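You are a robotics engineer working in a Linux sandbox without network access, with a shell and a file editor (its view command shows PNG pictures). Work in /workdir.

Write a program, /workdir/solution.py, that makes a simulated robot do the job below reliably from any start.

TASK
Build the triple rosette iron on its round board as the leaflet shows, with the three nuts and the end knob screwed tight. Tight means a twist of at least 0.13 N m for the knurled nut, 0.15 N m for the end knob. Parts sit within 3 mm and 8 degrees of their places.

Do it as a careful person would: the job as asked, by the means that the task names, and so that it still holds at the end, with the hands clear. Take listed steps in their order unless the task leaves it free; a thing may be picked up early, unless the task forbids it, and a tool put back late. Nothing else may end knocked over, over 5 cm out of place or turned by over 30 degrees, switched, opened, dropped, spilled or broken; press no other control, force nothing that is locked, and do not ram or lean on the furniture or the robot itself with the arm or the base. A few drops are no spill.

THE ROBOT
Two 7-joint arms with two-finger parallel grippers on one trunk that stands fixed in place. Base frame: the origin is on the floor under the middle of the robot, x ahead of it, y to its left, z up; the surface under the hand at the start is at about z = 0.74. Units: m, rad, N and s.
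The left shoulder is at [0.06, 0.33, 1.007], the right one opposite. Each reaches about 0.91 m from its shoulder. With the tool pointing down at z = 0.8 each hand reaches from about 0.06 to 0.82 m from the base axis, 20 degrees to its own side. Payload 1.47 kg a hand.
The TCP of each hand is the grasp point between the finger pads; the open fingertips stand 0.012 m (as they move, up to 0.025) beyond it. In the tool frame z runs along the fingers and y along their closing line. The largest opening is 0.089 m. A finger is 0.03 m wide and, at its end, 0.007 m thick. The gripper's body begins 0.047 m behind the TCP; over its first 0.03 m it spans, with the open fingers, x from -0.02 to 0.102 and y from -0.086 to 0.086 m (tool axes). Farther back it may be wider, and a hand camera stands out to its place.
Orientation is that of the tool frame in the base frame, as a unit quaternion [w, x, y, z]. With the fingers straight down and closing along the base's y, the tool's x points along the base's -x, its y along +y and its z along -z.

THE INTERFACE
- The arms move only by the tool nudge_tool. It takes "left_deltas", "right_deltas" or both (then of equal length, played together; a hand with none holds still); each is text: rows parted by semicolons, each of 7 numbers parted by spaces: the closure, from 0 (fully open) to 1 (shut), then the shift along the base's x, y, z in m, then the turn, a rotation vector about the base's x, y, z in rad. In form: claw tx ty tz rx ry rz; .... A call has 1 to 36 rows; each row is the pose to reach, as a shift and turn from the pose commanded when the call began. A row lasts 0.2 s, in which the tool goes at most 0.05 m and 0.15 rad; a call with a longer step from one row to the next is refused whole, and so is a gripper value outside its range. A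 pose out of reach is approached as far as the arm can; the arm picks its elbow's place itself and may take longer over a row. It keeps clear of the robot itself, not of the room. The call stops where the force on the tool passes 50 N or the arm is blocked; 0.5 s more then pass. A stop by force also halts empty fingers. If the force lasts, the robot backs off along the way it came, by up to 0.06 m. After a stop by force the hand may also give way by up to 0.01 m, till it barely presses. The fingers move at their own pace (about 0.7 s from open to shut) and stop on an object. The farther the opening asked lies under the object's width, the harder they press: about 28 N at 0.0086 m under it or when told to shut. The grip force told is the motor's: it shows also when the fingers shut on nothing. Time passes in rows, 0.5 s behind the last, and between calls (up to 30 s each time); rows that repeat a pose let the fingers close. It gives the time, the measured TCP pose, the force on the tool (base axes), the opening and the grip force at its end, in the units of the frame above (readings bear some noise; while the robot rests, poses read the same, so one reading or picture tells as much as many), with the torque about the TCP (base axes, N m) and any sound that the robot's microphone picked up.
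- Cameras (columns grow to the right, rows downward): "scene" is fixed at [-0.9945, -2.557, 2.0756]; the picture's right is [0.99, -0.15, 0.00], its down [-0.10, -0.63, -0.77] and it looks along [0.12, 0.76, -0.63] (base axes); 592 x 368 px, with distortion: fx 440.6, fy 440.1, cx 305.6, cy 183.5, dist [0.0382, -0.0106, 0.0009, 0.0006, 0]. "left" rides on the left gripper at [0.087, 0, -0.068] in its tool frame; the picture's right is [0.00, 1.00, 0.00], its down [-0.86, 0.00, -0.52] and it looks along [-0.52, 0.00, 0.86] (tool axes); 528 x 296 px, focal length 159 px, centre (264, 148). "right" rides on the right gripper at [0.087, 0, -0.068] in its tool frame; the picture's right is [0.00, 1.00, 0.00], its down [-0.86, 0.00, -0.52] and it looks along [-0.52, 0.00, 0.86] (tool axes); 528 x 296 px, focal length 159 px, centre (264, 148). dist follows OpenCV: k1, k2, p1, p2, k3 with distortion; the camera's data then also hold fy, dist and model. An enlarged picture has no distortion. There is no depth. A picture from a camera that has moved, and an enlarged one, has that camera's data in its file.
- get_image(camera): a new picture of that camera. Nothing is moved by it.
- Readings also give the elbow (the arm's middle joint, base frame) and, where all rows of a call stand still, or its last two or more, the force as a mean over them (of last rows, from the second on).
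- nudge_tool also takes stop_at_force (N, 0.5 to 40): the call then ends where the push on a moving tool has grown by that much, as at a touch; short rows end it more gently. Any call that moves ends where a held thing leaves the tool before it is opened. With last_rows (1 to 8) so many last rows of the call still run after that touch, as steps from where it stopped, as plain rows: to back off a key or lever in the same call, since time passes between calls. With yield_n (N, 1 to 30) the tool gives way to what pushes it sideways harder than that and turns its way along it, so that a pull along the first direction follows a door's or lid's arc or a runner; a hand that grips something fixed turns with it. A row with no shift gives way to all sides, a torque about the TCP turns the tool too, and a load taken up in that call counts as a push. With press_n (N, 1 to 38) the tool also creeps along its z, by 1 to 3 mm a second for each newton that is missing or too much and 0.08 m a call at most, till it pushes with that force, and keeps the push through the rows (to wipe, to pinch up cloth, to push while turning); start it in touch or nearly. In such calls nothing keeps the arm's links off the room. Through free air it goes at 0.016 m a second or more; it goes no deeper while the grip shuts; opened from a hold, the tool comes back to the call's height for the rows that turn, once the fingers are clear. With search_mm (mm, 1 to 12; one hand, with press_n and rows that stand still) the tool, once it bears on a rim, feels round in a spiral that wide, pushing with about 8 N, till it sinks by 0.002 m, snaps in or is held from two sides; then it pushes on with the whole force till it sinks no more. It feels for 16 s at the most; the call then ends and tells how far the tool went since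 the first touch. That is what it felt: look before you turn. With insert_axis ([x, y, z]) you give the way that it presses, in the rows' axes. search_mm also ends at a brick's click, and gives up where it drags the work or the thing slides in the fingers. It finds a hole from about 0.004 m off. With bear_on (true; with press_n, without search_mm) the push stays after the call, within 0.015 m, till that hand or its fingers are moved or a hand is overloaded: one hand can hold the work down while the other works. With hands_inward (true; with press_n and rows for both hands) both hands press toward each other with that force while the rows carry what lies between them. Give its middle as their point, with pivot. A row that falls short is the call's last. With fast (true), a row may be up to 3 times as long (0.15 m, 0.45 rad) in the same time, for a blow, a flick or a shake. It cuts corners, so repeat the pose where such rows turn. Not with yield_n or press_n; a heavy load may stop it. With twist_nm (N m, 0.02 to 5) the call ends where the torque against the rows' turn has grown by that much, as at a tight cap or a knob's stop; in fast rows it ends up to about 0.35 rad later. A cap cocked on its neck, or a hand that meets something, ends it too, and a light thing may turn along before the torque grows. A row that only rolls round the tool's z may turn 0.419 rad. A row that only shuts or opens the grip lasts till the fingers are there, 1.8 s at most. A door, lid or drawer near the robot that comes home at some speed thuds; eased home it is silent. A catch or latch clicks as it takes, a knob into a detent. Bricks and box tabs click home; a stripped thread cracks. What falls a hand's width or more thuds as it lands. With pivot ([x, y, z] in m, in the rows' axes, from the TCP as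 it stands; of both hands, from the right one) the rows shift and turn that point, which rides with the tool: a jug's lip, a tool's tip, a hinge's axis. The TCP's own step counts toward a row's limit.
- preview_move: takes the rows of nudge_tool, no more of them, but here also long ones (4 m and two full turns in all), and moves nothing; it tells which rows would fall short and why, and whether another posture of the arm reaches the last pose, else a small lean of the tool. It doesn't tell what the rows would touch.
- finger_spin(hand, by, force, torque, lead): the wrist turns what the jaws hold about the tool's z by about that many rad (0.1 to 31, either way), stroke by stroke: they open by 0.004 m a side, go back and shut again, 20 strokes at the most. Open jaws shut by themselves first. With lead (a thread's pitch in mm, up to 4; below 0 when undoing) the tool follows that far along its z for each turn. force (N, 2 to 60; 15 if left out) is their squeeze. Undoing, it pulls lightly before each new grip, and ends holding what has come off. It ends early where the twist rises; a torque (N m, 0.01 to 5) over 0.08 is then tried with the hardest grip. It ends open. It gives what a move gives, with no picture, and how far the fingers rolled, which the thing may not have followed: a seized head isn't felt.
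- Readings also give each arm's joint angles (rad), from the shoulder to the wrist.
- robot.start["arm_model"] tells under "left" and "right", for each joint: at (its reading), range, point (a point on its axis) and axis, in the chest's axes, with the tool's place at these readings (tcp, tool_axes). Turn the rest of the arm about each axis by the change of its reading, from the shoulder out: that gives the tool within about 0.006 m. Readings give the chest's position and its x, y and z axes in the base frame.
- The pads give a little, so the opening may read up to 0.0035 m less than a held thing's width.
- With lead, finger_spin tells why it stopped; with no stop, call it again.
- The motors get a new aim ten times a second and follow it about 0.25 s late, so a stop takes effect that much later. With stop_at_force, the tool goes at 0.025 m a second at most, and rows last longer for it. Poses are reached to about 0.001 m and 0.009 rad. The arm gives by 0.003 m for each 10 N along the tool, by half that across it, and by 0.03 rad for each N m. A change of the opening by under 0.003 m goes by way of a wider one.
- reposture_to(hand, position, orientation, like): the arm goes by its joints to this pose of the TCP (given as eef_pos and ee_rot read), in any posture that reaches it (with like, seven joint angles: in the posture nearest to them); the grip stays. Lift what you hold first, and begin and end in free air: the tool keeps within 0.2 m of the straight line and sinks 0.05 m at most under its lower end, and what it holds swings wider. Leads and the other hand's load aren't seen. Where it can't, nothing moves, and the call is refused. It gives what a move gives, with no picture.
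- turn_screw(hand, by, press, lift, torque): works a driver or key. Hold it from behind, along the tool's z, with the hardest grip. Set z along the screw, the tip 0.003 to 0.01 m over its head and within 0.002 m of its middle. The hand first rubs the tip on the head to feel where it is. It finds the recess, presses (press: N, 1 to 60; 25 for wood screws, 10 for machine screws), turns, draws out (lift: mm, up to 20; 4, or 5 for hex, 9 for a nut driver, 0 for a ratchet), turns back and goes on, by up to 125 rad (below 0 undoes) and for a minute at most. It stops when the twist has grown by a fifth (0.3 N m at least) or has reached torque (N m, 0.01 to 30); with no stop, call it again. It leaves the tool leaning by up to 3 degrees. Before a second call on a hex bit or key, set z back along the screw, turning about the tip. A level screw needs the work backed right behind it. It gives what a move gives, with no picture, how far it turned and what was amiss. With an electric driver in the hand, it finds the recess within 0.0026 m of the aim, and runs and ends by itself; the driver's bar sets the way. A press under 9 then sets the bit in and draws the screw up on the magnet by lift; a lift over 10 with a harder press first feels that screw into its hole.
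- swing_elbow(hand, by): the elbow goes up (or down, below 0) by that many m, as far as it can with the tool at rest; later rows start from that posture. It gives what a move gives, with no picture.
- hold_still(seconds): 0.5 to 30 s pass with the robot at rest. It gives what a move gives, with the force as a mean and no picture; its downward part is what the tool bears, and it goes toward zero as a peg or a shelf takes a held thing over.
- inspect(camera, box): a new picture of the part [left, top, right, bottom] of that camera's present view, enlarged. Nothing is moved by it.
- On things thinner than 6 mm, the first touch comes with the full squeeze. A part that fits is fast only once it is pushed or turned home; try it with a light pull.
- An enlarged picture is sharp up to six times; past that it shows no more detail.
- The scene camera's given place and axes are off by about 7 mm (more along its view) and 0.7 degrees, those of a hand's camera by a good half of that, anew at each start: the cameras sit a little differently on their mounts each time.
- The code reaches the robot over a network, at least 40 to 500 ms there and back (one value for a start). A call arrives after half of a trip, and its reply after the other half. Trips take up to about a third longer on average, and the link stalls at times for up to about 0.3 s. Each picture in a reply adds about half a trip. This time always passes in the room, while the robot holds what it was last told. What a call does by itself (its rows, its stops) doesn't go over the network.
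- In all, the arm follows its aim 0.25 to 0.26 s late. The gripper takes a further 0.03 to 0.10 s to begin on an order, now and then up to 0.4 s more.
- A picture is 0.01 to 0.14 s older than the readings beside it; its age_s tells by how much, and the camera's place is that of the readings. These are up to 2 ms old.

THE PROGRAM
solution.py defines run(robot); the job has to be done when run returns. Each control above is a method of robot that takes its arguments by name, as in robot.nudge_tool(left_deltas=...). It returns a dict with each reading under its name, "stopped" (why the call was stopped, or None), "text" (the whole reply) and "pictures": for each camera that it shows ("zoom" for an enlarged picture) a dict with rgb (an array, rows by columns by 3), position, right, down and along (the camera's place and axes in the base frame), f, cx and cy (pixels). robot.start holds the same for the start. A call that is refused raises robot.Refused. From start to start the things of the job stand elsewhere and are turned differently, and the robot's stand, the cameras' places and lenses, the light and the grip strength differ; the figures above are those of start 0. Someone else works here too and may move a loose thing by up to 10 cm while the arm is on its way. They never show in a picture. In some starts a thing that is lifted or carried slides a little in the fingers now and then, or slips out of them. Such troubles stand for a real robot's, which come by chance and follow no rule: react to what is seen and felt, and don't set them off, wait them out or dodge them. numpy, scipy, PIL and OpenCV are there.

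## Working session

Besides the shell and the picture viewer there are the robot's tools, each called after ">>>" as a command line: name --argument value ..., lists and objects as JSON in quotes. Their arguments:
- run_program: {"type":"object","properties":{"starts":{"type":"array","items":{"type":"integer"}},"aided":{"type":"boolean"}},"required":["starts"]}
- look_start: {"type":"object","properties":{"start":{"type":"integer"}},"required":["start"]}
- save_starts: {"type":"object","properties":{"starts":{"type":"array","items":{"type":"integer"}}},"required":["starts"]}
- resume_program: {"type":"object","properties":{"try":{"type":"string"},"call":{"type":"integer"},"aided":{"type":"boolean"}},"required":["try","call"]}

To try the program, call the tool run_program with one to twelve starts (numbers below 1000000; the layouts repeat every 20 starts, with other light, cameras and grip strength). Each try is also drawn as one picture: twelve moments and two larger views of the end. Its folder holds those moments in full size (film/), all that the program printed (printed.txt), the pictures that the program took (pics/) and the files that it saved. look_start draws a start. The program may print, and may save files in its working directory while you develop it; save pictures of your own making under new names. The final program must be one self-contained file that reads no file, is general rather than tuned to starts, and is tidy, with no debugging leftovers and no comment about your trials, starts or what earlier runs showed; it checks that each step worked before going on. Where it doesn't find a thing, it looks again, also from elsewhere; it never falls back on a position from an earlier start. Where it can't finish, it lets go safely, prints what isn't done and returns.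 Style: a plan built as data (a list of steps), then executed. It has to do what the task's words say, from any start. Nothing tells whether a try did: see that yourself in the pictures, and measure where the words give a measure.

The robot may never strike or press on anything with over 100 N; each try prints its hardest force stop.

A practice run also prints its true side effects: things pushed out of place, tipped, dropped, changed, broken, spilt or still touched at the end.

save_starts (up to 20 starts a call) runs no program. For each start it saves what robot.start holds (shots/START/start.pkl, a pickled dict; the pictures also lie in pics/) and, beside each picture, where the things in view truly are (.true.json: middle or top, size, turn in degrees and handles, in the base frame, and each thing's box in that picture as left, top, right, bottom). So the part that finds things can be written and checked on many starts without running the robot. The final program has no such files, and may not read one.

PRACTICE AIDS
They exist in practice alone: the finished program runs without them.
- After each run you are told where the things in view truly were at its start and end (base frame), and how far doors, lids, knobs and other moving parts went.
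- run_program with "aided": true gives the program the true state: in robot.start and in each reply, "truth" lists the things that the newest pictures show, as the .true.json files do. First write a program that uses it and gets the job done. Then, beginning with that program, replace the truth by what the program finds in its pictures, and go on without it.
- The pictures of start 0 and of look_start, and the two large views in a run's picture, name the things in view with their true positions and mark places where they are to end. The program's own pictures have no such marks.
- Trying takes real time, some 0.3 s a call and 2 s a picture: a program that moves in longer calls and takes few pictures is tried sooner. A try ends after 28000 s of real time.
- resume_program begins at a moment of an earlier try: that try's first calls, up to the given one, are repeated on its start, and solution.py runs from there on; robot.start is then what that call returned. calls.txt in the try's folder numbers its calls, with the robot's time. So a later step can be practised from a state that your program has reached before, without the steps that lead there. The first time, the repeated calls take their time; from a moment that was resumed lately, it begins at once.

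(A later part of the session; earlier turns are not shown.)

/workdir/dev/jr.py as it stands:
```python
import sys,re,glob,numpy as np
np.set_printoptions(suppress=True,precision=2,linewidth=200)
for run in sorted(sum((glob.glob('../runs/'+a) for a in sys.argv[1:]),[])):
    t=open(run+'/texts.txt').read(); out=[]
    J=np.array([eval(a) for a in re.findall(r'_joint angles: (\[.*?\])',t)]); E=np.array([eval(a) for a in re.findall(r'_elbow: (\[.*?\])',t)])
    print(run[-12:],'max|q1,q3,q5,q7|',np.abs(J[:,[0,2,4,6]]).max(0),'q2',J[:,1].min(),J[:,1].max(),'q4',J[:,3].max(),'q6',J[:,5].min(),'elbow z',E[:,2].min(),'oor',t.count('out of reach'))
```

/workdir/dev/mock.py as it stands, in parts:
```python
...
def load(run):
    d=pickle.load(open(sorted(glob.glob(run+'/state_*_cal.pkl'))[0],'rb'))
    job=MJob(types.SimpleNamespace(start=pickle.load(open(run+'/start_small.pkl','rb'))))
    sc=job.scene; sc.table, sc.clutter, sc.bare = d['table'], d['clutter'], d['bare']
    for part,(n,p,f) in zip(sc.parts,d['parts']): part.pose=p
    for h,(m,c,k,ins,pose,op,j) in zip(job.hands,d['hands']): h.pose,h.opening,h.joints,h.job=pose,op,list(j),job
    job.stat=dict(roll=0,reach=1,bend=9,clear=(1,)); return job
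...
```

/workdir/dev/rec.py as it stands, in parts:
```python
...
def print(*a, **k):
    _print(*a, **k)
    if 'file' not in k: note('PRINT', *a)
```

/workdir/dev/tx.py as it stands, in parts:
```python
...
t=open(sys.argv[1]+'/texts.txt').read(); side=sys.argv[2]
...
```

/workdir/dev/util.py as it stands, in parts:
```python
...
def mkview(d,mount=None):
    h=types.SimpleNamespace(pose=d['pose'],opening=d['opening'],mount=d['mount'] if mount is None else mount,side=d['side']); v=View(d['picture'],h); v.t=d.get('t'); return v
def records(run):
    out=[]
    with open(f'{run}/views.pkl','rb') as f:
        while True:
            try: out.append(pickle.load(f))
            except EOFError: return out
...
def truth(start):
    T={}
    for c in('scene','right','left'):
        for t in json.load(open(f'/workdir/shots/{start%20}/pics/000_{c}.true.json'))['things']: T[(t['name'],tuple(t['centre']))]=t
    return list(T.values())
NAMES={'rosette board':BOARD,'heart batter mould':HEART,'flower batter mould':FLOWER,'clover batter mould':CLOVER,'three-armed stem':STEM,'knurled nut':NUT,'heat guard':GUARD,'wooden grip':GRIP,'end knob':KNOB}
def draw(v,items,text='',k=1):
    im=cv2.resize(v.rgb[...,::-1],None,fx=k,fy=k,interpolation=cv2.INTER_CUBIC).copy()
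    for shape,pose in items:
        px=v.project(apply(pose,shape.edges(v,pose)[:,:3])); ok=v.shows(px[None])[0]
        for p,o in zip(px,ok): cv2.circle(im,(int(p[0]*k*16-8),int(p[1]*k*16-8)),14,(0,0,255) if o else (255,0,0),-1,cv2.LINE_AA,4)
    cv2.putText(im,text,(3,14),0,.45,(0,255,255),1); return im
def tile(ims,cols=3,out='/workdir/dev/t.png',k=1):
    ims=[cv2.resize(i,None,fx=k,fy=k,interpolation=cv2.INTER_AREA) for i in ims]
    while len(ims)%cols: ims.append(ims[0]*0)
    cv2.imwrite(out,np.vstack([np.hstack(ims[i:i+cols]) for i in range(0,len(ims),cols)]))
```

```bash
cd /workdir/runs; for s in 160 163 166 171; do echo == $s; grep -E "CASE|CHECK|TROUBLE|LOST|UNWIND|unwound|GAVEUP|grasp" 028_start$s/log.txt | cut -c1-170; done; cat ../dev/p0.txt | cut -c1-170
```

```text
== 160
[50 106s] CASE nut (1.3, 2.87)
[50 106s] grasp nut right -3.1416 -0.2
[56 122s] TROUBLE knock the nut is not where it was
[67 145s] CHECK nut 0 [(0, [0.503, -0.381, 0.747])]
[67 145s] CASE nut (0.85,)
[67 145s] TROUBLE knock knock: no way
[67 145s] CASE end knob (1.3, 2.87)
[67 145s] grasp end knob right -2.8798 -0.2
[96 220s] CHECK end knob 90 [(90, [0.416, 0.301, 0.753])]
[96 220s] grasp end knob left -2.8531 -0.2
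[126 292s] CHECK end knob 180 [(180, [0.451, -0.238, 0.75])]
[126 292s] grasp end knob right -2.3562 -0.2
[155 364s] CHECK end knob 90 [(90, [0.417, 0.302, 0.753])]
[155 364s] grasp end knob left -2.9111 -0.2
[183 435s] CHECK end knob 0 [(0, [0.449, -0.241, 0.75])]
[183 435s] CASE wooden grip (1.5,)
[183 435s] grasp wooden grip right -2.3562 -0.4
[192 457s] UNWIND right [2.955, -0.92, -2.014, 1.792, -0.754, 1.443, 0.447]
[195 462s] TROUBLE knock the right hand's move was refused: it found no way there; nothing moved
[195 462s] UNWIND right [3.04, -0.606, -1.881, 1.255, -0.463, 2.049, 0.284]
[198 466s] TROUBLE restore: the right hand's move was refused: it found no way there; nothing moved
[198 466s] UNWIND right [3.042, -0.606, -1.881, 1.251, -0.464, 2.051, 0.284]
[201 469s] TROUBLE restore: the right hand's move was refused: it found no way there; nothing moved
[201 469s] UNWIND right [3.042, -0.606, -1.881, 1.251, -0.464, 2.051, 0.284]
[204 472s] TROUBLE restore: the right hand's move was refused: it found no way there; nothing moved
[204 472s] UNWIND right [3.042, -0.606, -1.881, 1.251, -0.464, 2.051, 0.284]
[207 475s] TROUBLE restore: the right hand's move was refused: it found no way there; nothing moved
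[207 475s] UNWIND right [3.042, -0.606, -1.881, 1.251, -0.464, 2.051, 0.284]
[210 478s] TROUBLE restore: the right hand's move was refused: it found no way there; nothing moved
[210 478s] UNWIND right [3.042, -0.606, -1.881, 1.251, -0.464, 2.051, 0.284]
[213 481s] TROUBLE restore: the right hand's move was refused: it found no way there; nothing moved
[213 481s] UNWIND right [3.042, -0.606, -1.881, 1.251, -0.464, 2.051, 0.284]
[216 484s] TROUBLE restore: the right hand's move was refused: it found no way there; nothing moved
[216 484s] GAVEUP it went wrong too often
[220 504s] UNWIND right [2.981, -0.876, -2.065, 1.794, -0.71, 1.414, 0.417]
[223 513s] unwound [ 0.4074 -0.0928  1.0994] [0.595, -0.192, 0.003, 1.868, 0.002, 1.466, 0.0]
== 163
[50 116s] CASE nut (1.3, 2.87)
[50 116s] grasp nut left 2.618 -0.2
[53 123s] TROUBLE knock the nut is not where it was
[65 155s] CHECK nut 0 [(0, [0.425, -0.003, 0.747])]
[65 155s] CASE nut (0.85,)
[65 155s] grasp nut right -2.8798 -0.02
[95 241s] CHECK nut 49 [(49, [0.451, 0.09, 0.75])]
[95 241s] grasp nut left -3.1335 0.03
[126 313s] CHECK nut 0 [(0, [0.482, 0.12, 0.747])]
[126 313s] CASE end knob (1.3, 2.87)
[126 313s] grasp end knob right -0.5236 -0.32
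[142 364s] UNWIND right [3.061, -0.677, -2.129, 2.077, -1.042, 0.606, 0.702]
[145 373s] unwound [ 0.4072 -0.0928  1.1005] [0.583, -0.195, 0.014, 1.868, 0.005, 1.466, -0.005]
[160 418s] CHECK end knob 90 [(90, [0.413, 0.12, 0.753])]
[160 418s] TROUBLE knock knock: no way
[160 418s] grasp end knob left 0.9194 -0.2
[188 495s] CHECK end knob 0 [(0, [0.419, -0.241, 0.75])]
[188 495s] CASE wooden grip (1.5,)
[188 495s] grasp wooden grip right -2.8798 -0.4
[218 563s] CHECK wooden grip 90 [(92, [0.613, -0.21, 0.753])]
[218 563s] grasp wooden grip right -2.9412 -0.43
[247 638s] CHECK wooden grip 0 [(180, [0.42, 0.091, 0.78])]
[247 638s] CASE nut ()
[247 638s] grasp nut right -2.3562 0.3
[260 672s] TROUBLE knock the right hand was stopped on its way: stopped in row 2 (right hand): the force on the tool passed its limit at 50 N (the readings are from after
[260 672s] CASE nut ()
[260 672s] grasp nut right -2.3562 0.3
[261 674s] TROUBLE knock the right hand was stopped on its way: stopped in row 3 (right hand): the force on the tool passed its limit at 50 N (the readings are from after
[261 674s] CASE end knob ()
[261 674s] grasp end knob right -2.8798 -0.0
[262 676s] TROUBLE knock the right hand was stopped on its way: stopped in row 3 (right hand): the force on the tool passed its limit at 50 N (the readings are from after
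[262 676s] CASE wooden grip ()
[262 676s] grasp wooden grip left 2.618 -0.0
[263 678s] LOST nut [ 0.4374 -0.7174  0.748 ] 0.0131 stopped in row 3 (right hand): the force on the tool passed its limit at 60 N (the readings are from after the stop);
[263 678s] TROUBLE knock the nut is not where it was
[274 704s] CHECK nut 49 []
[274 704s] TROUBLE restore: no hand can take the fallen nut
[274 704s] TROUBLE restore: no hand can take the fallen nut
[274 704s] TROUBLE restore: no hand can take the fallen nut
[274 704s] TROUBLE restore: no hand can take the fallen nut
[274 704s] TROUBLE restore: no hand can take the fallen nut
[274 704s] TROUBLE restore: no hand can take the fallen nut
[274 704s] TROUBLE restore: no hand can take the fallen nut
[274 704s] GAVEUP it went wrong too often
== 166
[50 92s] CASE nut (1.3, 2.87)
[50 92s] grasp nut left 2.618 -0.2
[55 100s] TROUBLE knock the nut is not where it was
[66 118s] CHECK nut 0 [(0, [0.425, 0.054, 0.747])]
[66 118s] CASE nut (0.85,)
[66 118s] grasp nut right -2.3562 -0.02
[97 186s] CHECK nut 49 [(49, [0.662, -0.121, 0.75])]
[97 186s] grasp nut right -1.809 0.03
[127 251s] CHECK nut 0 [(0, [0.421, 0.125, 0.747])]
[127 251s] CASE end knob (1.3, 2.87)
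[127 251s] grasp end knob right -2.8798 -0.2
[138 286s] TROUBLE knock the right hand falls short
[138 286s] UNWIND right [3.06, -1.684, -1.548, 2.08, -2.421, 1.765, 1.665]
[141 294s] unwound [ 0.4073 -0.0925  1.0997] [0.59, -0.194, 0.007, 1.869, 0.002, 1.464, 0.003]
[159 335s] CHECK end knob 90 [(90, [0.414, 0.296, 0.753])]
[159 335s] grasp end knob right 0.1603 -0.32
[191 410s] CHECK end knob 0 [(0, [0.42, 0.299, 0.75])]
[191 410s] CASE wooden grip (1.5,)
[191 410s] grasp wooden grip right -2.618 -0.4
[203 438s] TROUBLE knock there is no free spot for the wooden grip
[203 438s] TROUBLE restore: there is no free spot for the wooden grip
[203 438s] TROUBLE restore: there is no free spot for the wooden grip
[203 438s] TROUBLE restore: there is no free spot for the wooden grip
[203 438s] TROUBLE restore: there is no free spot for the wooden grip
[203 438s] TROUBLE restore: there is no free spot for the wooden grip
[203 438s] TROUBLE restore: there is no free spot for the wooden grip
[203 438s] TROUBLE restore: there is no free spot for the wooden grip
[203 438s] GAVEUP it went wrong too often
== 171
[50 95s] CASE nut (1.3, 2.87)
[50 95s] grasp nut left 2.8798 -0.2
[64 117s] LOST nut [0.6229 0.256  0.8043] 0.0138 stopped in row 8 (left hand): the held thing left the tool; the commanded pose is now the measured one
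[64 117s] TROUBLE knock the nut is not where it was
[75 136s] CHECK nut 180 [(180, [0.567, 0.212, 0.747])]
[75 136s] grasp nut left 2.8798 -0.2
[87 164s] LOST nut [0.6286 0.232  0.8   ] 0.0139 stopped in row 8 (left hand): the held thing left the tool; the commanded pose is now the measured one
[87 164s] TROUBLE restore: the nut is not where it was
[98 182s] CHECK nut 180 [(180, [0.6, 0.212, 0.747])]
[98 182s] grasp nut left -2.8798 -0.2
[124 238s] CHECK nut 0 [(0, [0.827, 0.292, 0.747])]
[124 238s] CASE nut (0.85,)
[124 238s] grasp nut right -2.0944 -0.28
[156 316s] CHECK nut 0 [(0, [0.611, 0.15, 0.747])]
[156 316s] CASE end knob (1.3, 2.87)
[156 316s] grasp end knob right -2.0944 -0.55
[172 364s] UNWIND right [3.056, -1.489, -1.614, 1.634, -1.747, 1.213, 0.719]
[174 367s] unwound [0.4983 0.1833 0.8788] [3.058, -1.398, -1.532, 1.613, -1.644, 1.29, 0.7]
[175 368s] TROUBLE knock the right hand falls short
[175 368s] UNWIND right [3.063, -1.435, -1.599, 1.632, -1.716, 1.211, 0.728]
[177 370s] unwound [0.4983 0.1886 0.8665] [3.06, -1.372, -1.592, 1.625, -1.648, 1.211, 0.714]
[178 371s] TROUBLE restore: the right hand falls short
[178 371s] UNWIND right [3.06, -1.435, -1.539, 1.621, -1.698, 1.269, 0.716]
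[180 373s] unwound [0.4998 0.1872 0.9009] [3.061, -1.276, -1.595, 1.6, -1.541, 1.206, 0.7]
[182 377s] UNWIND right [3.053, -1.485, -1.826, 1.429, -1.082, 0.637, -0.527]
[184 381s] unwound [0.5424 0.2185 1.0141] [3.063, -1.199, -1.639, 1.318, -0.855, 0.916, -0.503]
[185 385s] LOST end knob [0.5389 0.2372 0.7645] 0.0179 stopped in row 19 (right hand): the held thing left the tool; the commanded pose is now the measured one
[185 385s] TROUBLE restore: the end knob is not where it was
[187 389s] UNWIND right [3.026, -1.262, -1.684, 1.419, -0.923, 0.815, -0.49]
[190 395s] unwound [ 0.4064 -0.0934  1.0989] [0.588, -0.195, 0.009, 1.871, 0.002, 1.466, -0.005]
[199 414s] CHECK end knob 180 [(180, [0.542, 0.191, 0.75])]
[199 414s] grasp end knob left 2.618 -0.2
[208 433s] TROUBLE restore: there is no free spot for the end knob
[208 433s] TROUBLE restore: there is no free spot for the end knob
[208 433s] TROUBLE restore: there is no free spot for the end knob
[208 433s] TROUBLE restore: there is no free spot for the end knob
[208 433s] TROUBLE restore: there is no free spot for the end knob
[208 433s] GAVEUP it went wrong too often
0 ok heal flol clol ster nutl nutl nutr hear.55 wool endr | roll 2.54 reach 0.026 bend 0.32 (np.float64(0.0115), np.float64(0.022), 'screw a nut tight on the clove', arra
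1 ok hear.3 flor clol.3 ster.3 nutl nutr nutr hear.55 woor endr | roll 2.57 reach 0.010 bend 0.42 (np.float64(0.0115), np.float64(0.022), 'screw a nut tight on the clove'
2 ok heal flol clol ster nutr nutl nutr hear.55 woor endr | roll 2.15 reach 0.062 bend 0.31 (np.float64(0.0115), np.float64(0.022), 'screw a nut tight on the clove', arra
3 ok heal flol clol ster nutl nutr nutr heal.55 woor endr.3 > endr | roll 2.83 reach 0.018 bend 0.39 (np.float64(0.0115), np.float64(0.022), 'screw a nut tight on the clo
4 ok heal flol clol ster nutr nutl nutr hear.55 wool endr | roll 2.45 reach 0.009 bend 0.36 (np.float64(0.0115), np.float64(0.022), 'screw a nut tight on the clove', arra
5 ok hear flol clor ster nutr nutl nutr hear.55 woor endr | roll 2.21 reach 0.009 bend 0.40 (np.float64(0.0115), np.float64(0.022), 'screw a nut tight on the clove', arra
6 ok heal flol clol ster nutl nutl nutr hear.55 wool endr | roll 2.59 reach 0.018 bend 0.38 (np.float64(0.0115), np.float64(0.022), 'screw a nut tight on the clove', arra
7 ok heal flol clol ster nutl nutr nutl heal.55 woor endr | roll 2.08 reach 0.087 bend 0.33 (np.float64(0.0115), np.float64(0.022), 'screw a nut tight on the clove', arra
8 ok hear flol clol.3 ster nutr nutl nutr heal.55 woor endr | roll 2.49 reach 0.012 bend 0.34 (np.float64(0.0115), np.float64(0.022), 'screw a nut tight on the clove', ar
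9 ok heal flol.3 clol ster nutr nutl nutl heal.55 woor endr | roll 2.26 reach 0.030 bend 0.32 (np.float64(0.0115), np.float64(0.022), 'screw a nut tight on the clove', ar
10 ok heal flol clol.55 ster nutr nutl nutr hear.55 woor endr | roll 2.21 reach 0.016 bend 0.31 (np.float64(0.0115), np.float64(0.022), 'screw a nut tight on the clove', 
11 ok heal flol clol ster nutl nutr nutr hear.55 woor endr0.5 > endr | roll 2.08 reach 0.107 bend 0.31 (np.float64(0.0115), np.float64(0.022), 'screw a nut tight on the c
12 ok heal flol clol ster nutr nutl nutr hear.55 woor endl.3 > endr | roll 2.09 reach 0.019 bend 0.33 (np.float64(0.0115), np.float64(0.022), 'screw a nut tight on the cl
13 ok heal flol clol ster nutl nutl nutr hear.55 woor endr | roll 2.14 reach 0.054 bend 0.34 (np.float64(0.0115), np.float64(0.022), 'screw a nut tight on the clove', arr
14 ok heal flol clol ster nutr nutl nutr hear.55 woor endl.3 > endr | roll 2.13 reach 0.062 bend 0.32 (np.float64(0.0115), np.float64(0.022), 'screw a nut tight on the cl
15 ok heal flol clol ster nutl nutl nutl heal.55 woor endl.3 > endl | roll 2.15 reach 0.038 bend 0.31 (np.float64(0.0115), np.float64(0.022), 'screw a nut tight on the cl
16 ok heal flol clol ster nutl nutr nutr0.5 > nutr heal.55 woor endr | roll 2.13 reach 0.021 bend 0.30 (np.float64(0.0115), np.float64(0.022), 'screw a nut tight on the c
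17 ok heal flol clol ster nutl nutl nutl heal.55 woor endr | roll 2.18 reach 0.020 bend 0.32 (np.float64(0.0115), np.float64(0.022), 'screw a nut tight on the clove', arr
18 ok heal flol clor ster nutr nutl nutr hear.55 woor endr | roll 2.20 reach 0.010 bend 0.32 (np.float64(0.0115), np.float64(0.022), 'screw a nut tight on the clove', arr
19 ok heal flor.3 clol.3 ster nutr nutr nutl hear.55 woor.3 endr | roll 2.24 reach 0.015 bend 0.36 (np.float64(0.0115), np.float64(0.022), 'screw a nut tight on the clove
0 ok heal flol clol ster nutl nutr nutl hear.55 wool endr | roll 2.54 reach 0.029 bend 0.32 (np.float64(0.0115), np.float64(0.022), 'screw a nut tight on the clove', arra
1 ok hear.3 flor clor.3 ster.3 nutl nutr nutr hear.55 woor endr | roll 2.57 reach 0.010 bend 0.42 (np.float64(0.0115), np.float64(0.022), 'screw a nut tight on the clove'
2 ok heal flol clol ster nutr nutl nutr hear.55 woor endr | roll 2.15 reach 0.062 bend 0.31 (np.float64(0.0115), np.float64(0.022), 'screw a nut tight on the clove', arra
3 ok heal flol clol ster nutl nutr nutl heal.55 woor endr | roll 2.83 reach 0.009 bend 0.39 (np.float64(0.0115), np.float64(0.022), 'screw a nut tight on the clove', arra
4 ok heal flol clol ster nutr nutl nutr hear.55 wool endr | roll 2.45 reach 0.009 bend 0.31 (np.float64(0.0115), np.float64(0.022), 'screw a nut tight on the clove', arra
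5 ok hear flol clor ster nutr nutl nutr hear.55 woor endr | roll 2.21 reach 0.009 bend 0.38 (np.float64(0.0115), np.float64(0.022), 'screw a nut tight on the clove', arra
6 ok heal flol clol ster nutr nutr nutr hear.55 wool endr | roll 2.28 reach 0.009 bend 0.38 (np.float64(0.0115), np.float64(0.022), 'screw a nut tight on the clove', arra
7 ok heal0.3 flol clol ster nutl nutr nutl hear0.5 woor endl.3 > endl | roll 2.08 reach 0.010 bend 0.32 (np.float64(0.0115), np.float64(0.022), 'screw a nut tight on the 
8 ok hear flol clol.3 ster nutr nutl nutr heal.55 woor endr | roll 2.18 reach 0.012 bend 0.34 (np.float64(0.0115), np.float64(0.022), 'screw a nut tight on the clove', ar
9 ok heal flol.3 clol ster nutr nutl nutr hear.55 woor endr | roll 2.26 reach 0.009 bend 0.32 (np.float64(0.0115), np.float64(0.022), 'screw a nut tight on the clove', ar
10 FAIL set the clover mould in its outline ['set the clover mould in its outline: no hand can take the clover mould'] heal flol | roll 1.90 reach 0.032 bend 0.54  cpu 1 
11 ok hear flol clol ster nutl nutr nutr hear.55 woor endr0.5 > endr | roll 2.08 reach 0.071 bend 0.39 (np.float64(0.0115), np.float64(0.022), 'screw a nut tight on the c
12 ok heal flol clol ster nutr nutl nutr heal.55 woor endl.3 > endr | roll 2.09 reach 0.019 bend 0.31 (np.float64(0.0115), np.float64(0.022), 'screw a nut tight on the cl
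13 ok heal flol clor ster nutl nutr nutr hear.55 woor endr | roll 2.33 reach 0.075 bend 0.32 (np.float64(0.0115), np.float64(0.022), 'screw a nut tight on the clove', arr
14 ok heal flol clol ster nutl nutl nutr hear.55 woor endl.3 > endr | roll 2.13 reach 0.062 bend 0.32 (np.float64(0.0115), np.float64(0.022), 'screw a nut tight on the cl
15 ok heal flol clol ster nutl nutl nutl heal.55 woor endl.3 > endl | roll 2.15 reach 0.038 bend 0.31 (np.float64(0.0115), np.float64(0.022), 'screw a nut tight on the cl
16 ok heal flol clol ster nutl nutl nutl.3 > nutr heal.55 woor endr | roll 2.13 reach 0.021 bend 0.30 (np.float64(0.0115), np.float64(0.022), 'screw a nut tight on the cl
17 ok heal flol clol ster nutl nutl nutr hear.55 woor endr0.3 > endr | roll 2.18 reach 0.010 bend 0.31 (np.float64(0.0115), np.float64(0.022), 'screw a nut tight on the c
18 ok heal flol clor ster nutr nutl nutr hear.55 woor endr | roll 2.20 reach 0.010 bend 0.35 (np.float64(0.0115), np.float64(0.022), 'screw a nut tight on the clove', arr
19 ok heal flor.3 clol.3 ster nutr nutr nutl hear.55 woor endr | roll 2.24 reach 0.015 bend 0.36 (np.float64(0.0115), np.float64(0.022), 'screw a nut tight on the clove',
0 ok heal flol clol ster nutl nutr nutl hear.55 wool endr | roll 2.54 reach 0.026 bend 0.32 (np.float64(0.0115), np.float64(0.022), 'screw a nut tight on the clove', arra
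1 ok hear.3 flor clol.3 ster.55 nutr nutr nutr hear.55 woor endr | roll 2.57 reach 0.010 bend 0.42 (np.float64(0.0115), np.float64(0.022), 'screw a nut tight on the clove
2 ok heal flol clol ster nutr nutl nutr hear.55 woor endr | roll 2.15 reach 0.062 bend 0.31 (np.float64(0.0115), np.float64(0.022), 'screw a nut tight on the clove', arra
3 ok heal flol clol.3 ster nutl nutr nutr heal.55 woor endr.3 > endr | roll 2.83 reach 0.018 bend 0.39 (np.float64(0.0115), np.float64(0.022), 'screw a nut tight on the c
4 ok heal flol clol ster nutr nutl nutr hear.55 wool endr | roll 2.45 reach 0.009 bend 0.31 (np.float64(0.0115), np.float64(0.022), 'screw a nut tight on the clove', arra
5 ok hear flol clor ster nutr nutl nutr heal.55 woor endr | roll 2.21 reach 0.009 bend 0.35 (np.float64(0.0115), np.float64(0.022), 'screw a nut tight on the clove', arra
6 ok heal.55 > heal flol clol ster nutl nutl nutr hear.55 wool endr | roll 2.59 reach 0.020 bend 0.38 (np.float64(0.0115), np.float64(0.022), 'screw a nut tight on the cl
7 ok heal flol clol ster nutl nutr nutl heal.55 woor endl.3 > endl | roll 2.08 reach 0.076 bend 0.31 (np.float64(0.0115), np.float64(0.022), 'screw a nut tight on the clo
8 ok hear flol clol.3 ster nutr nutl nutr heal.55 woor endr.3 > endr | roll 2.18 reach 0.012 bend 0.34 (np.float64(0.0115), np.float64(0.022), 'screw a nut tight on the c
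9 ok heal flol.3 clol ster nutr nutl nutr hear.55 woor endr | roll 2.29 reach 0.009 bend 0.32 (np.float64(0.0115), np.float64(0.022), 'screw a nut tight on the clove', ar
10 ok heal flol clol.55 ster nutl nutl nutr hear.55 woor endr | roll 2.21 reach 0.009 bend 0.31 (np.float64(0.0115), np.float64(0.022), 'screw a nut tight on the clove', 
11 ok heal flol clol ster nutl nutr nutr hear.55 woor endr | roll 2.08 reach 0.098 bend 0.39 (np.float64(0.0115), np.float64(0.022), 'screw a nut tight on the clove', arr
12 ok heal flol clol ster nutr nutl nutr hear.55 woor endl.3 > endr | roll 2.09 reach 0.019 bend 0.32 (np.float64(0.0115), np.float64(0.022), 'screw a nut tight on the cl
13 ok heal flol clol ster nutl nutl nutr hear.55 woor endr | roll 2.14 reach 0.054 bend 0.32 (np.float64(0.0115), np.float64(0.022), 'screw a nut tight on the clove', arr
14 ok heal flol clol ster nutl nutl nutr hear.55 woor endl.3 > endr | roll 2.13 reach 0.062 bend 0.32 (np.float64(0.0115), np.float64(0.022), 'screw a nut tight on the cl
15 ok heal flol clol ster nutl nutl nutr hear.55 woor endl.3 > endl | roll 2.15 reach 0.038 bend 0.33 (np.float64(0.0115), np.float64(0.022), 'screw a nut tight on the cl
16 ok hear flol clol ster nutl nutl nutl.3 > nutr heal.55 woor endr | roll 2.13 reach 0.021 bend 0.30 (np.float64(0.0115), np.float64(0.022), 'screw a nut tight on the cl
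17 FAIL screw the end knob tight on the rod ['screw the end knob tight on the rod: no hand can take the end knob'] heal flol clol ster nutl nutl nutl heal.55 woor | roll 
18 ok heal flol clor ster nutr nutl nutr hear.55 woor endr | roll 2.20 reach 0.008 bend 0.32 (np.float64(0.0021), np.float64(0.05), 'set the heart mould in its out', arra
19 ok heal flor.3 clol.3 ster nutr nutr nutl hear.55 woor endr | roll 2.24 reach 0.015 bend 0.35 (np.float64(0.0115), np.float64(0.022), 'screw a nut tight on the clove',
```

```bash
cd /workdir/dev; grep -nE "^\[2(4[89]|5[0-9]|6[0-4]) " ../runs/028_start163/log.txt | cut -c1-200; cat tx.py; python - <<'E'
from util import *
import pickle
d=pickle.load(open(sorted(glob.glob('../runs/028_start163/state_*_cal.pkl'))[0],'rb'))
for n,p,s in d['parts']: print(n,p[:3,3])
R=records('../runs/028_start163')
print(len(R))
ims=[]
for i in list(range(6,14)):
    v=mkview(R[i]); ims.append(draw(v,[],str(i)))
for i,r in enumerate(R):
    if r['t']>640 and len(ims)<12: ims.append(draw(mkview(r),[],str(i)+' t%.0f'%r['t']))
tile(ims,3)
E
```

```text
82:[252 659s] measure 73 nut 0.5378 [ 0.4358 -0.7191  0.7404] 0.0 1.6133
83:[254 661s] measure 74 nut 0.6532 [ 0.4361 -0.7187  0.7404] 0.0 0.4961
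84:[258 670s] grip 0.0237 28.2 [ 0.59    0.1694 -0.7948]
85:[259 670s] measure 75 nut 0.7155 [ 0.4368 -0.7183  0.7404] 0.0 0.7726
86:[260 672s] stopped stopped in row 2 (right hand): the force on the tool passed its limit at 50 N (the readings are from after the stop); the commanded pose is now the me
87:[260 672s] TROUBLE knock the right hand was stopped on its way: stopped in row 2 (right hand): the force on the tool passed its limit at 50 N (the readings are from after the stop); the commanded p
88:[260 672s] CASE nut ()
89:[260 672s] grasp nut right -2.3562 0.3
90:[261 674s] stopped stopped in row 3 (right hand): the force on the tool passed its limit at 50 N (the readings are from after the stop); the commanded pose is now the me
91:[261 674s] TROUBLE knock the right hand was stopped on its way: stopped in row 3 (right hand): the force on the tool passed its limit at 50 N (the readings are from after the stop); the commanded p
92:[261 674s] CASE end knob ()
93:[261 674s] grasp end knob right -2.8798 -0.0
94:[262 676s] stopped stopped in row 3 (right hand): the force on the tool passed its limit at 50 N (the readings are from after the stop); the commanded pose is now the me
95:[262 676s] TROUBLE knock the right hand was stopped on its way: stopped in row 3 (right hand): the force on the tool passed its limit at 50 N (the readings are from after the stop); the commanded p
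96:[262 676s] CASE wooden grip ()
97:[262 676s] grasp wooden grip left 2.618 -0.0
98:[263 678s] LOST nut [ 0.4374 -0.7174  0.748 ] 0.0131 stopped in row 3 (right hand): the force on the tool passed its limit at 60 N (the readings are from after the stop); the commanded pose is now 
99:[263 678s] TROUBLE knock the nut is not where it was
import sys,re
t=open(sys.argv[1]+'/texts.txt').read(); side=sys.argv[2]
C={int(m.split()[0]):m for m in re.split(r'^#',t,flags=re.M)[1:]}
for a in sys.argv[3:]:
    lo,hi=(a.split('-')*2)[:2]
    for i in range(int(lo),int(hi)+1):
        m=C[i]
        if side+'_eef_pos' not in m or (side+'_deltas' not in m and 'reposture' not in m): continue
        g=lambda k:re.search(side+'_'+k+r': (\[.*?\])',m).group(1)
        extra=[l for l in m.split('\n')[1:] if 'reach' in l or 'blocked' in l or 'limit' in l]
        print(i,g('eef_pos'),g('joint angles'),g('elbow'),' '.join(extra)[:330])
board [ 0.604 -0.023  0.74 ]
heart mould [0.511 0.233 0.74 ]
flower mould [0.618 0.247 0.74 ]
clover mould [0.781 0.181 0.74 ]
stem [ 0.517 -0.352  0.74 ]
nut [0.426 0.096 0.74 ]
nut [ 0.597 -0.255  0.74 ]
nut [ 0.435 -0.72   0.74 ]
heat guard [ 0.412 -0.055  0.74 ]
wooden grip [ 0.508 -0.23   0.74 ]
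end knob [ 0.7   -0.234  0.74 ]
80
```

View /workdir/dev/t.png

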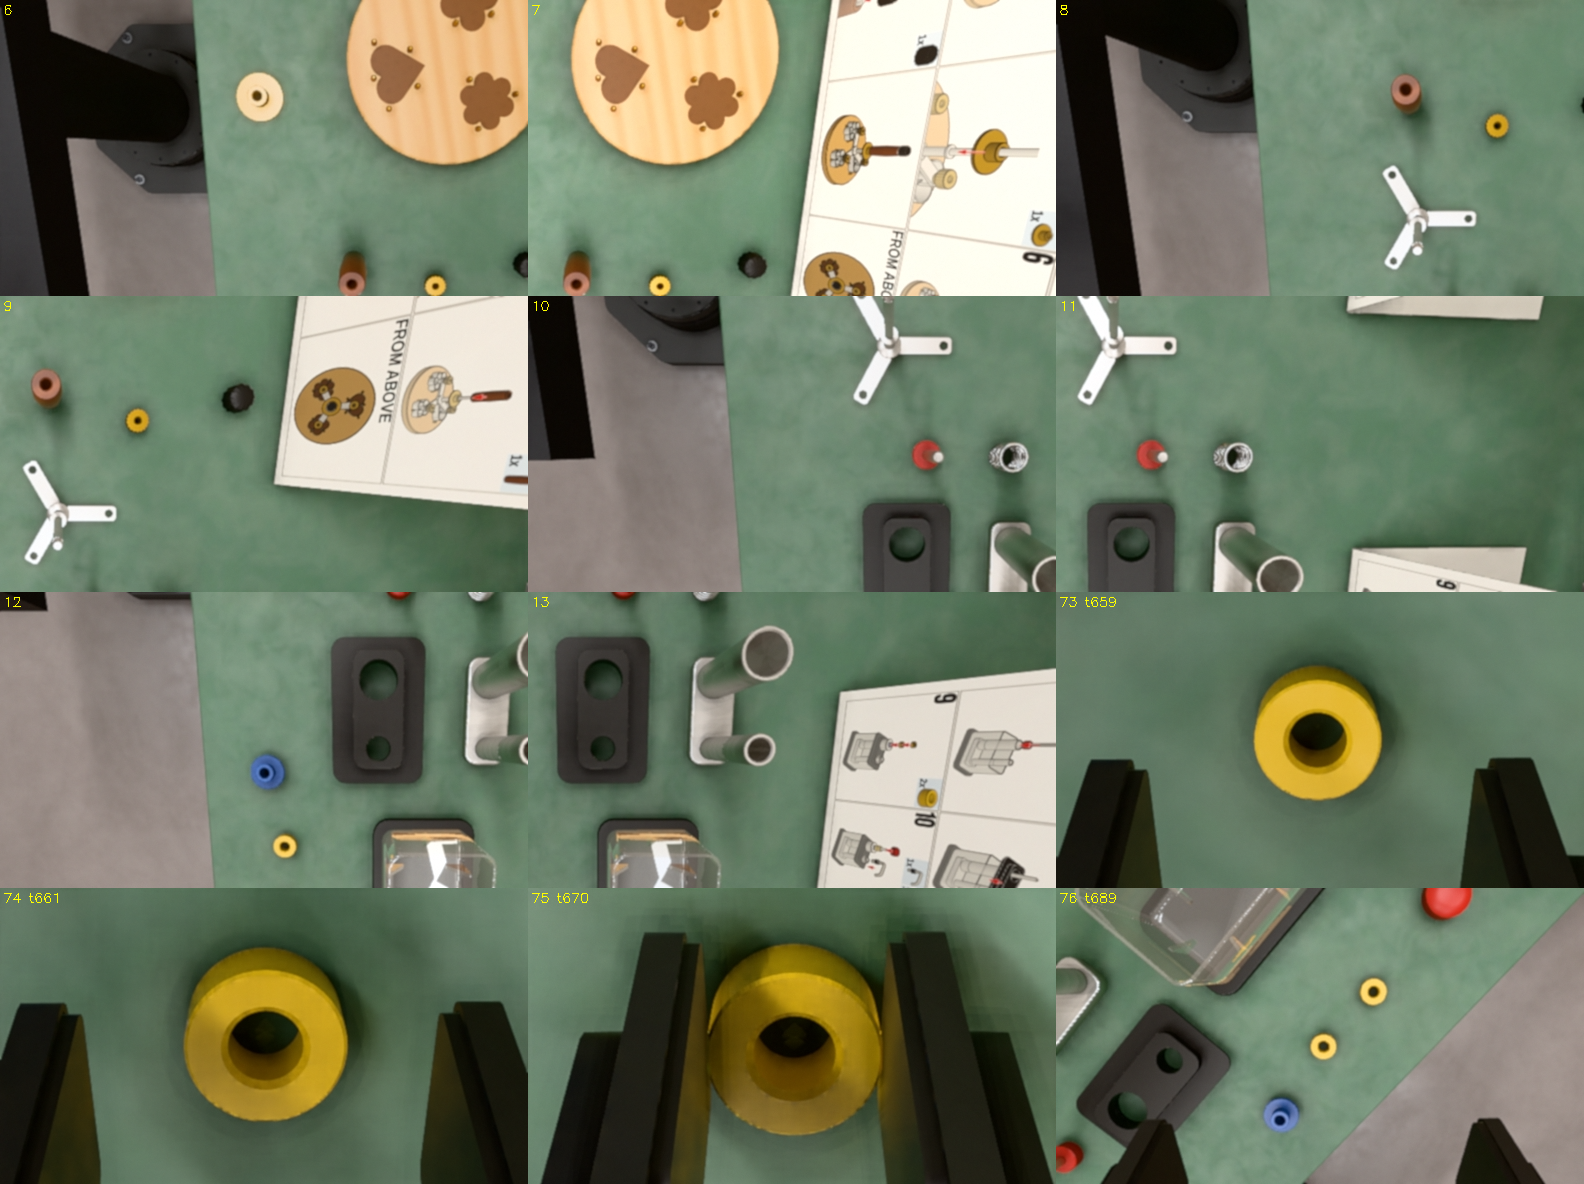

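```bash
cd /workdir/dev; for a in "160 190-192" "163 133-142" "166 134-138" "171 166-172"; do set -- $a; echo == $1; python tx.py ../runs/028_start$1 right $2 | cut -c1-150; grep "set aside" ../runs/028_start$1/log.txt | cut -c1-70; done; python jr.py '026*' | head -30; python - <<'E'
from util import *
for s in range(20):
    T=truth(s); b=[t for t in T if t['name']=='rosette board'][0]['centre']
    d=sorted([(round(float(np.hypot(t['centre'][0]-b[0],t['centre'][1]-b[1])),2),t['name'][:8]) for t in T if t['name'] in NAMES])[-1]
    ys=[t['centre'][1] for t in T if t['name'] in NAMES]
    print(s,b[:2],d,min(ys),max(ys),end=' | ')
E
```

```text
== 160
190 [0.4136, -0.0352, 0.7932] [2.955, -0.916, -2.014, 1.796, -0.756, 1.44, 0.452] [0.3093, -0.3268, 1.167] 
191 [0.4134, -0.0351, 0.7932] [2.955, -0.92, -2.014, 1.792, -0.754, 1.443, 0.447] [0.3093, -0.3268, 1.167] 
[78 172s] set aside end knob [0.42   0.3    0.7399]
[107 244s] set aside end knob [ 0.45   -0.24    0.7399]
[136 313s] set aside end knob [0.42   0.3    0.7399]
[164 384s] set aside end knob [ 0.45   -0.24    0.7399]
[192 457s] set aside wooden grip [0.42   0.3    0.7399]
[195 462s] set aside wooden grip [0.42   0.3    0.7399]
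[198 466s] set aside wooden grip [0.42   0.27   0.7399]
[201 469s] set aside wooden grip [0.42   0.27   0.7399]
[204 472s] set aside wooden grip [0.42   0.27   0.7399]
[207 475s] set aside wooden grip [0.42   0.27   0.7399]
[210 478s] set aside wooden grip [0.42   0.27   0.7399]
[213 481s] set aside wooden grip [0.45   0.3    0.7399]
== 163
133 [0.6954, -0.2313, 0.7976] [2.431, -1.538, -1.545, 1.637, -1.85, 1.557, -1.693] [0.3153, -0.4814, 1.0158] 
134 [0.6952, -0.2314, 0.7964] [2.431, -1.538, -1.546, 1.637, -1.852, 1.555, -1.691] [0.3153, -0.4814, 1.0158] 
135 [0.6957, -0.2304, 0.7974] [2.435, -1.536, -1.545, 1.635, -1.85, 1.557, -1.691] [0.3189, -0.4796, 1.0171] 
136 [0.6962, -0.2316, 0.7962] [2.426, -1.541, -1.545, 1.637, -1.85, 1.546, -1.703] [0.3147, -0.4802, 1.0178] 
137 [0.696, -0.2306, 0.7973] [2.435, -1.536, -1.546, 1.632, -1.848, 1.555, -1.691] [0.3163, -0.4808, 1.0167] 
138 [0.6959, -0.2311, 0.7711] [2.433, -1.578, -1.574, 1.634, -1.892, 1.531, -1.686] [0.3157, -0.4812, 1.003] 
139 [0.696, -0.2311, 0.7712] [2.433, -1.576, -1.574, 1.634, -1.892, 1.531, -1.686] [0.3157, -0.4812, 1.003] 
141 [0.4075, 0.1046, 0.8094] [2.831, -1.674, -1.452, 2.051, -1.817, 1.531, 0.82] [0.3545, -0.3699, 0.9805] 
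[78 190s] set aside nut [0.45   0.09   0.7404]
[109 274s] set aside nut [0.48   0.12   0.7404]
[140 353s] set aside end knob [0.42   0.12   0.7404]
[170 444s] set aside end knob [ 0.42   -0.24    0.7404]
[201 526s] set aside wooden grip [ 0.6    -0.21    0.7404]
[229 587s] set aside wooden grip [0.42   0.09   0.7404]
== 166
134 [0.5096, -0.2645, 0.7961] [2.407, -0.572, -2.183, 2.065, -0.562, 1.025, 0.297] [0.225, -0.4235, 1.2355] 
135 [0.5103, -0.2651, 0.7694] [2.44, -0.634, -2.231, 2.065, -0.623, 0.983, 0.332] [0.24, -0.427, 1.2241] 
136 [0.5102, -0.2651, 0.7696] [2.435, -0.627, -2.227, 2.075, -0.627, 0.969, 0.333] [0.2379, -0.4279, 1.2275] 
138 [0.4295, 0.1521, 0.8111] [3.06, -1.684, -1.548, 2.08, -2.421, 1.765, 1.665] [0.357, -0.3009, 0.9716] right hand out of reach, approached as far as
[80 153s] set aside nut [ 0.66   -0.12    0.7399]
[110 212s] set aside nut [0.42   0.12   0.7399]
[137 279s] set aside end knob [0.42   0.3    0.7399]
[138 286s] set aside end knob [0.42   0.3    0.7399]
[173 368s] set aside end knob [0.42   0.3    0.7399]
== 171
166 [0.5614, -0.4057, 0.794] [2.478, -0.812, -2.246, 1.733, -1.012, 1.473, -0.426] [0.2697, -0.4418, 1.1836] 
167 [0.5612, -0.4053, 0.7703] [2.491, -0.857, -2.267, 1.731, -1.045, 1.449, -0.4] [0.277, -0.4461, 1.1734] 
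168 [0.5612, -0.4054, 0.7703] [2.491, -0.857, -2.267, 1.733, -1.045, 1.449, -0.4] [0.277, -0.4461, 1.1734] 
170 [0.519, -0.0203, 0.8364] [2.775, -0.759, -2.018, 1.88, -0.813, 0.981, 0.171] [0.2812, -0.3648, 1.2015] 
171 [0.4965, 0.1846, 0.8124] [3.058, -1.607, -1.511, 1.641, -1.854, 1.321, 0.702] [0.3557, -0.3007, 0.9988] right hand out of reach, approached as far
[63 114s] set aside nut [0.84 0.27 0.74]
[86 161s] set aside nut [0.84 0.27 0.74]
[107 204s] set aside nut [0.84 0.27 0.74]
[139 274s] set aside nut [0.6  0.15 0.74]
[169 352s] set aside end knob [0.51 0.21 0.74]
[175 368s] set aside end knob [0.51 0.21 0.74]
[178 371s] set aside end knob [0.54 0.24 0.74]
026_start126 max|q1,q3,q5,q7| [1.53 1.08 0.65 2.78] q2 -0.969 1.033 q4 2.44 q6 0.159 elbow z 1.1116 oor 0
026_start129 max|q1,q3,q5,q7| [2.77 2.85 1.07 2.5 ] q2 -1.4 1.096 q4 2.52 q6 0.419 elbow z 1.0977 oor 0
026_start131 max|q1,q3,q5,q7| [1.38 1.44 1.11 2.56] q2 -1.033 0.709 q4 2.892 q6 0.298 elbow z 1.1924 oor 0
026_start133 max|q1,q3,q5,q7| [1.15 0.96 2.65 2.67] q2 -0.918 0.778 q4 2.805 q6 -0.065 elbow z 1.1827 oor 0
026_start134 max|q1,q3,q5,q7| [1.86 1.16 0.69 2.89] q2 -1.239 0.965 q4 2.82 q6 -0.119 elbow z 1.127 oor 0
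026_start135 max|q1,q3,q5,q7| [1.09 0.69 0.73 2.51] q2 -0.965 1.127 q4 2.833 q6 0.002 elbow z 1.0894 oor 0
026_start136 max|q1,q3,q5,q7| [1.07 0.77 1.25 2.72] q2 -0.93 0.97 q4 2.67 q6 0.091 elbow z 1.1305 oor 0
026_start137 max|q1,q3,q5,q7| [1.42 0.95 0.87 2.58] q2 -0.883 1.103 q4 2.642 q6 0.099 elbow z 1.0943 oor 0
026_start138 max|q1,q3,q5,q7| [1.2  0.97 1.33 2.78] q2 -0.759 1.18 q4 2.585 q6 0.08 elbow z 1.0855 oor 0
026_start139 max|q1,q3,q5,q7| [1.4  1.18 1.74 2.81] q2 -0.897 1.133 q4 2.801 q6 0.063 elbow z 1.1037 oor 0
0 [0.582, 0.015] (0.35, 'heat gua') -0.334 0.31 | 1 [0.615, -0.171] (0.33, 'clover b') -0.45 0.15 | 2 [0.541, -0.019] (0.4, 'end knob') -0.391 0.268 | 3 [0.604, -0.023] (0.34, 'three-ar') -0.351 0.248 | 4 [0.545, 0.104] (0.47, 'heat gua') -0.35 0.344 | 5 [0.591, -0.107] (0.31, 'wooden g') -0.347 0.12 | 6 [0.605, 0.037] (0.32, 'end knob') -0.265 0.305 | 7 [0.454, -0.071] (0.37, 'wooden g') -0.415 0.18 | 8 [0.603, -0.104] (0.32, 'end knob') -0.386 0.205 | 9 [0.59, 0.024] (0.33, 'heat gua') -0.304 0.282 | 10 [0.602, -0.035] (0.33, 'clover b') -0.312 0.235 | 11 [0.496, -0.022] (0.39, 'end knob') -0.41 0.273 | 12 [0.511, 0.069] (0.38, 'end knob') -0.296 0.349 | 13 [0.511, -0.065] (0.34, 'knurled ') -0.392 0.22 | 14 [0.523, -0.025] (0.38, 'end knob') -0.354 0.197 | 15 [0.466, -0.087] (0.35, 'end knob') -0.411 0.173 | 16 [0.494, -0.126] (0.31, 'flower b') -0.357 0.15 | 17 [0.545, -0.074] (0.37, 'end knob') -0.446 0.206 | 18 [0.614, -0.053] (0.31, 'heat gua') -0.352 0.18 | 19 [0.612, -0.051] (0.46, 'heat gua') -0.466 0.224 | 
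```

```bash
cd /workdir/runs; grep -H "LOST" 02[4-8]*/log.txt | cut -c1-150 | sed 's/stopped in//; s/log.txt://'; echo; grep -h "held" 026*/log.txt | awk '{print}' | python3 -c "
import sys,re
n=0
for l in sys.stdin:
    m=re.search(r'\[([^\]]*)\] \[([^\]]*)\]$',l.strip())
    v=[float(x) for x in m.group(1).split()]; n+=1
    if max(map(abs,v))>1.8: print(l.strip()[:140])
print(n)"
```

```text
024_start121/[95 172s] LOST flower mould [ 0.5544 -0.1191  0.8216] 0.0  row 10 (right hand): the held thing left the tool; the comma
024_start125/[276 546s] LOST nut [ 0.5691 -0.0587  0.8642] 0.0136  row 3 (left hand): the held thing left the tool; the commanded po
024_start132/[104 176s] LOST clover mould [0.4952 0.0774 0.8199] 0.0001  row 10 (left hand): the held thing left the tool; the comma
024_start132/[411 794s] LOST nut [ 0.4359 -0.0346  0.8549] 0.0132  row 9 (right hand): the held thing left the tool; the commanded p
025_start154/[79 147s] LOST nut [ 0.4024 -0.2976  0.8593] 0.0133  row 7 (right hand): the held thing left the tool; the commanded po
025_start154/[176 303s] LOST stem [ 0.5938 -0.2258  0.82  ] 0.0  row 5 (right hand): the held thing left the tool; the commanded pos
026_start129/[435 1010s] LOST nut [ 0.5473 -0.1261  0.8174] 0.013  row 10 (right hand): the held thing left the tool; the commanded 
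026_start134/[130 235s] LOST stem [ 0.5748 -0.1785  0.8417] 0.0001  row 12 (right hand): the held thing left the tool; the commanded
028_start163/[263 678s] LOST nut [ 0.4374 -0.7174  0.748 ] 0.0131  row 3 (right hand): the force on the tool passed its limit at 60 
028_start171/[64 117s] LOST nut [0.6229 0.256  0.8043] 0.0138  row 8 (left hand): the held thing left the tool; the commanded pose i
028_start171/[87 164s] LOST nut [0.6286 0.232  0.8   ] 0.0139  row 8 (left hand): the held thing left the tool; the commanded pose i
028_start171/[185 385s] LOST end knob [0.5389 0.2372 0.7645] 0.0179  row 19 (right hand): the held thing left the tool; the commande
Traceback (most recent call last):
  File "<string>", line 6, in <module>
    v=[float(x) for x in m.group(1).split()]; n+=1
                         ^^^^^^^
AttributeError: 'NoneType' object has no attribute 'group'
```

```bash
cd /workdir/dev; python - <<'E'
from util import *
for s in range(20):
    T=truth(s); b=[t for t in T if t['name']=='rosette board'][0]['centre']
    print(s,b[:2],[(t['name'][:9],*t['centre'][:2]) for t in T if t['name'] not in NAMES and 'leaflet' not in t['name']][:7])
E
grep -h "measure .* nut" ../runs/026*/log.txt | awk '{print $6}' | sort -n | awk '{a[NR]=$1} END{print NR,a[1],a[2],a[3],a[4],a[5],a[int(NR/4)],a[int(NR/2)]}'
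```

```text
0 [0.582, 0.015] [('piston ro', 0.555, -0.408), ('thumb nut', 0.53, 0.505), ('pump spri', 0.635, -0.41), ('end bush', 0.6, 0.505)]
1 [0.615, -0.171] [('piston ro', 0.605, -0.558), ('pump lid', 0.585, -0.68), ('pump spri', 0.685, -0.56), ('guide bus', 0.47, -0.74), ('pump body', 0.695, -0.68)]
2 [0.541, -0.019] [('piston ro', 0.455, -0.458), ('pump spri', 0.535, -0.46)]
3 [0.604, -0.023] [('piston ro', 0.555, -0.458)]
4 [0.545, 0.104] [('piston ro', 0.505, -0.358), ('pump spri', 0.585, -0.36), ('pump lid', 0.485, -0.48), ('pump body', 0.595, -0.48)]
5 [0.591, -0.107] [('piston ro', 0.505, -0.508), ('pump spri', 0.585, -0.51), ('pump lid', 0.485, -0.63), ('pump body', 0.595, -0.63), ('guide bus', 0.37, -0.69)]
6 [0.605, 0.037] [('piston ro', 0.555, -0.408), ('pump spri', 0.635, -0.41)]
7 [0.454, -0.071] [('piston ro', 0.405, -0.508), ('pump spri', 0.485, -0.51), ('pump body', 0.495, -0.63), ('pump lid', 0.385, -0.63)]
8 [0.603, -0.104] [('piston ro', 0.555, -0.508), ('pump spri', 0.635, -0.51), ('pump body', 0.645, -0.63), ('pump lid', 0.535, -0.63), ('thumb nut', 0.53, 0.405)]
9 [0.59, 0.024] [('piston ro', 0.555, -0.408), ('pump spri', 0.635, -0.41)]
10 [0.602, -0.035] [('piston ro', 0.555, -0.458)]
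11 [0.496, -0.022] [('piston ro', 0.455, -0.458), ('pump spri', 0.535, -0.46), ('pump body', 0.545, -0.58), ('pump lid', 0.435, -0.58), ('guide bus', 0.32, -0.64)]
12 [0.511, 0.069] [('piston ro', 0.455, -0.358), ('pump spri', 0.535, -0.36), ('pump body', 0.545, -0.48), ('pump lid', 0.435, -0.48)]
13 [0.511, -0.065] [('piston ro', 0.455, -0.508), ('pump spri', 0.535, -0.51)]
14 [0.523, -0.025] [('piston ro', 0.455, -0.458), ('pump spri', 0.535, -0.46), ('pump body', 0.545, -0.58), ('pump lid', 0.435, -0.58)]
15 [0.466, -0.087] [('piston ro', 0.405, -0.508), ('pump spri', 0.485, -0.51), ('pump body', 0.495, -0.63), ('pump lid', 0.385, -0.63)]
16 [0.494, -0.126] [('piston ro', 0.455, -0.558), ('pump spri', 0.535, -0.56), ('pump body', 0.545, -0.68), ('pump lid', 0.435, -0.68), ('guide bus', 0.32, -0.74)]
17 [0.545, -0.074] [('piston ro', 0.505, -0.508), ('pump spri', 0.585, -0.51), ('pump lid', 0.485, -0.63), ('pump body', 0.595, -0.63), ('guide bus', 0.37, -0.69)]
18 [0.614, -0.053] [('thumb nut', 0.53, 0.405), ('end bush', 0.6, 0.405), ('piston ro', 0.555, -0.508), ('wheel spa', 0.475, 0.47), ('end bush', 0.67, 0.405)]
19 [0.612, -0.051] [('thumb nut', 0.53, 0.405), ('end bush', 0.6, 0.405), ('piston ro', 0.555, -0.508), ('end bush', 0.67, 0.405)]
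97 0.0 0.6793 0.7066 0.7191 0.8906 0.9297 0.9453
```

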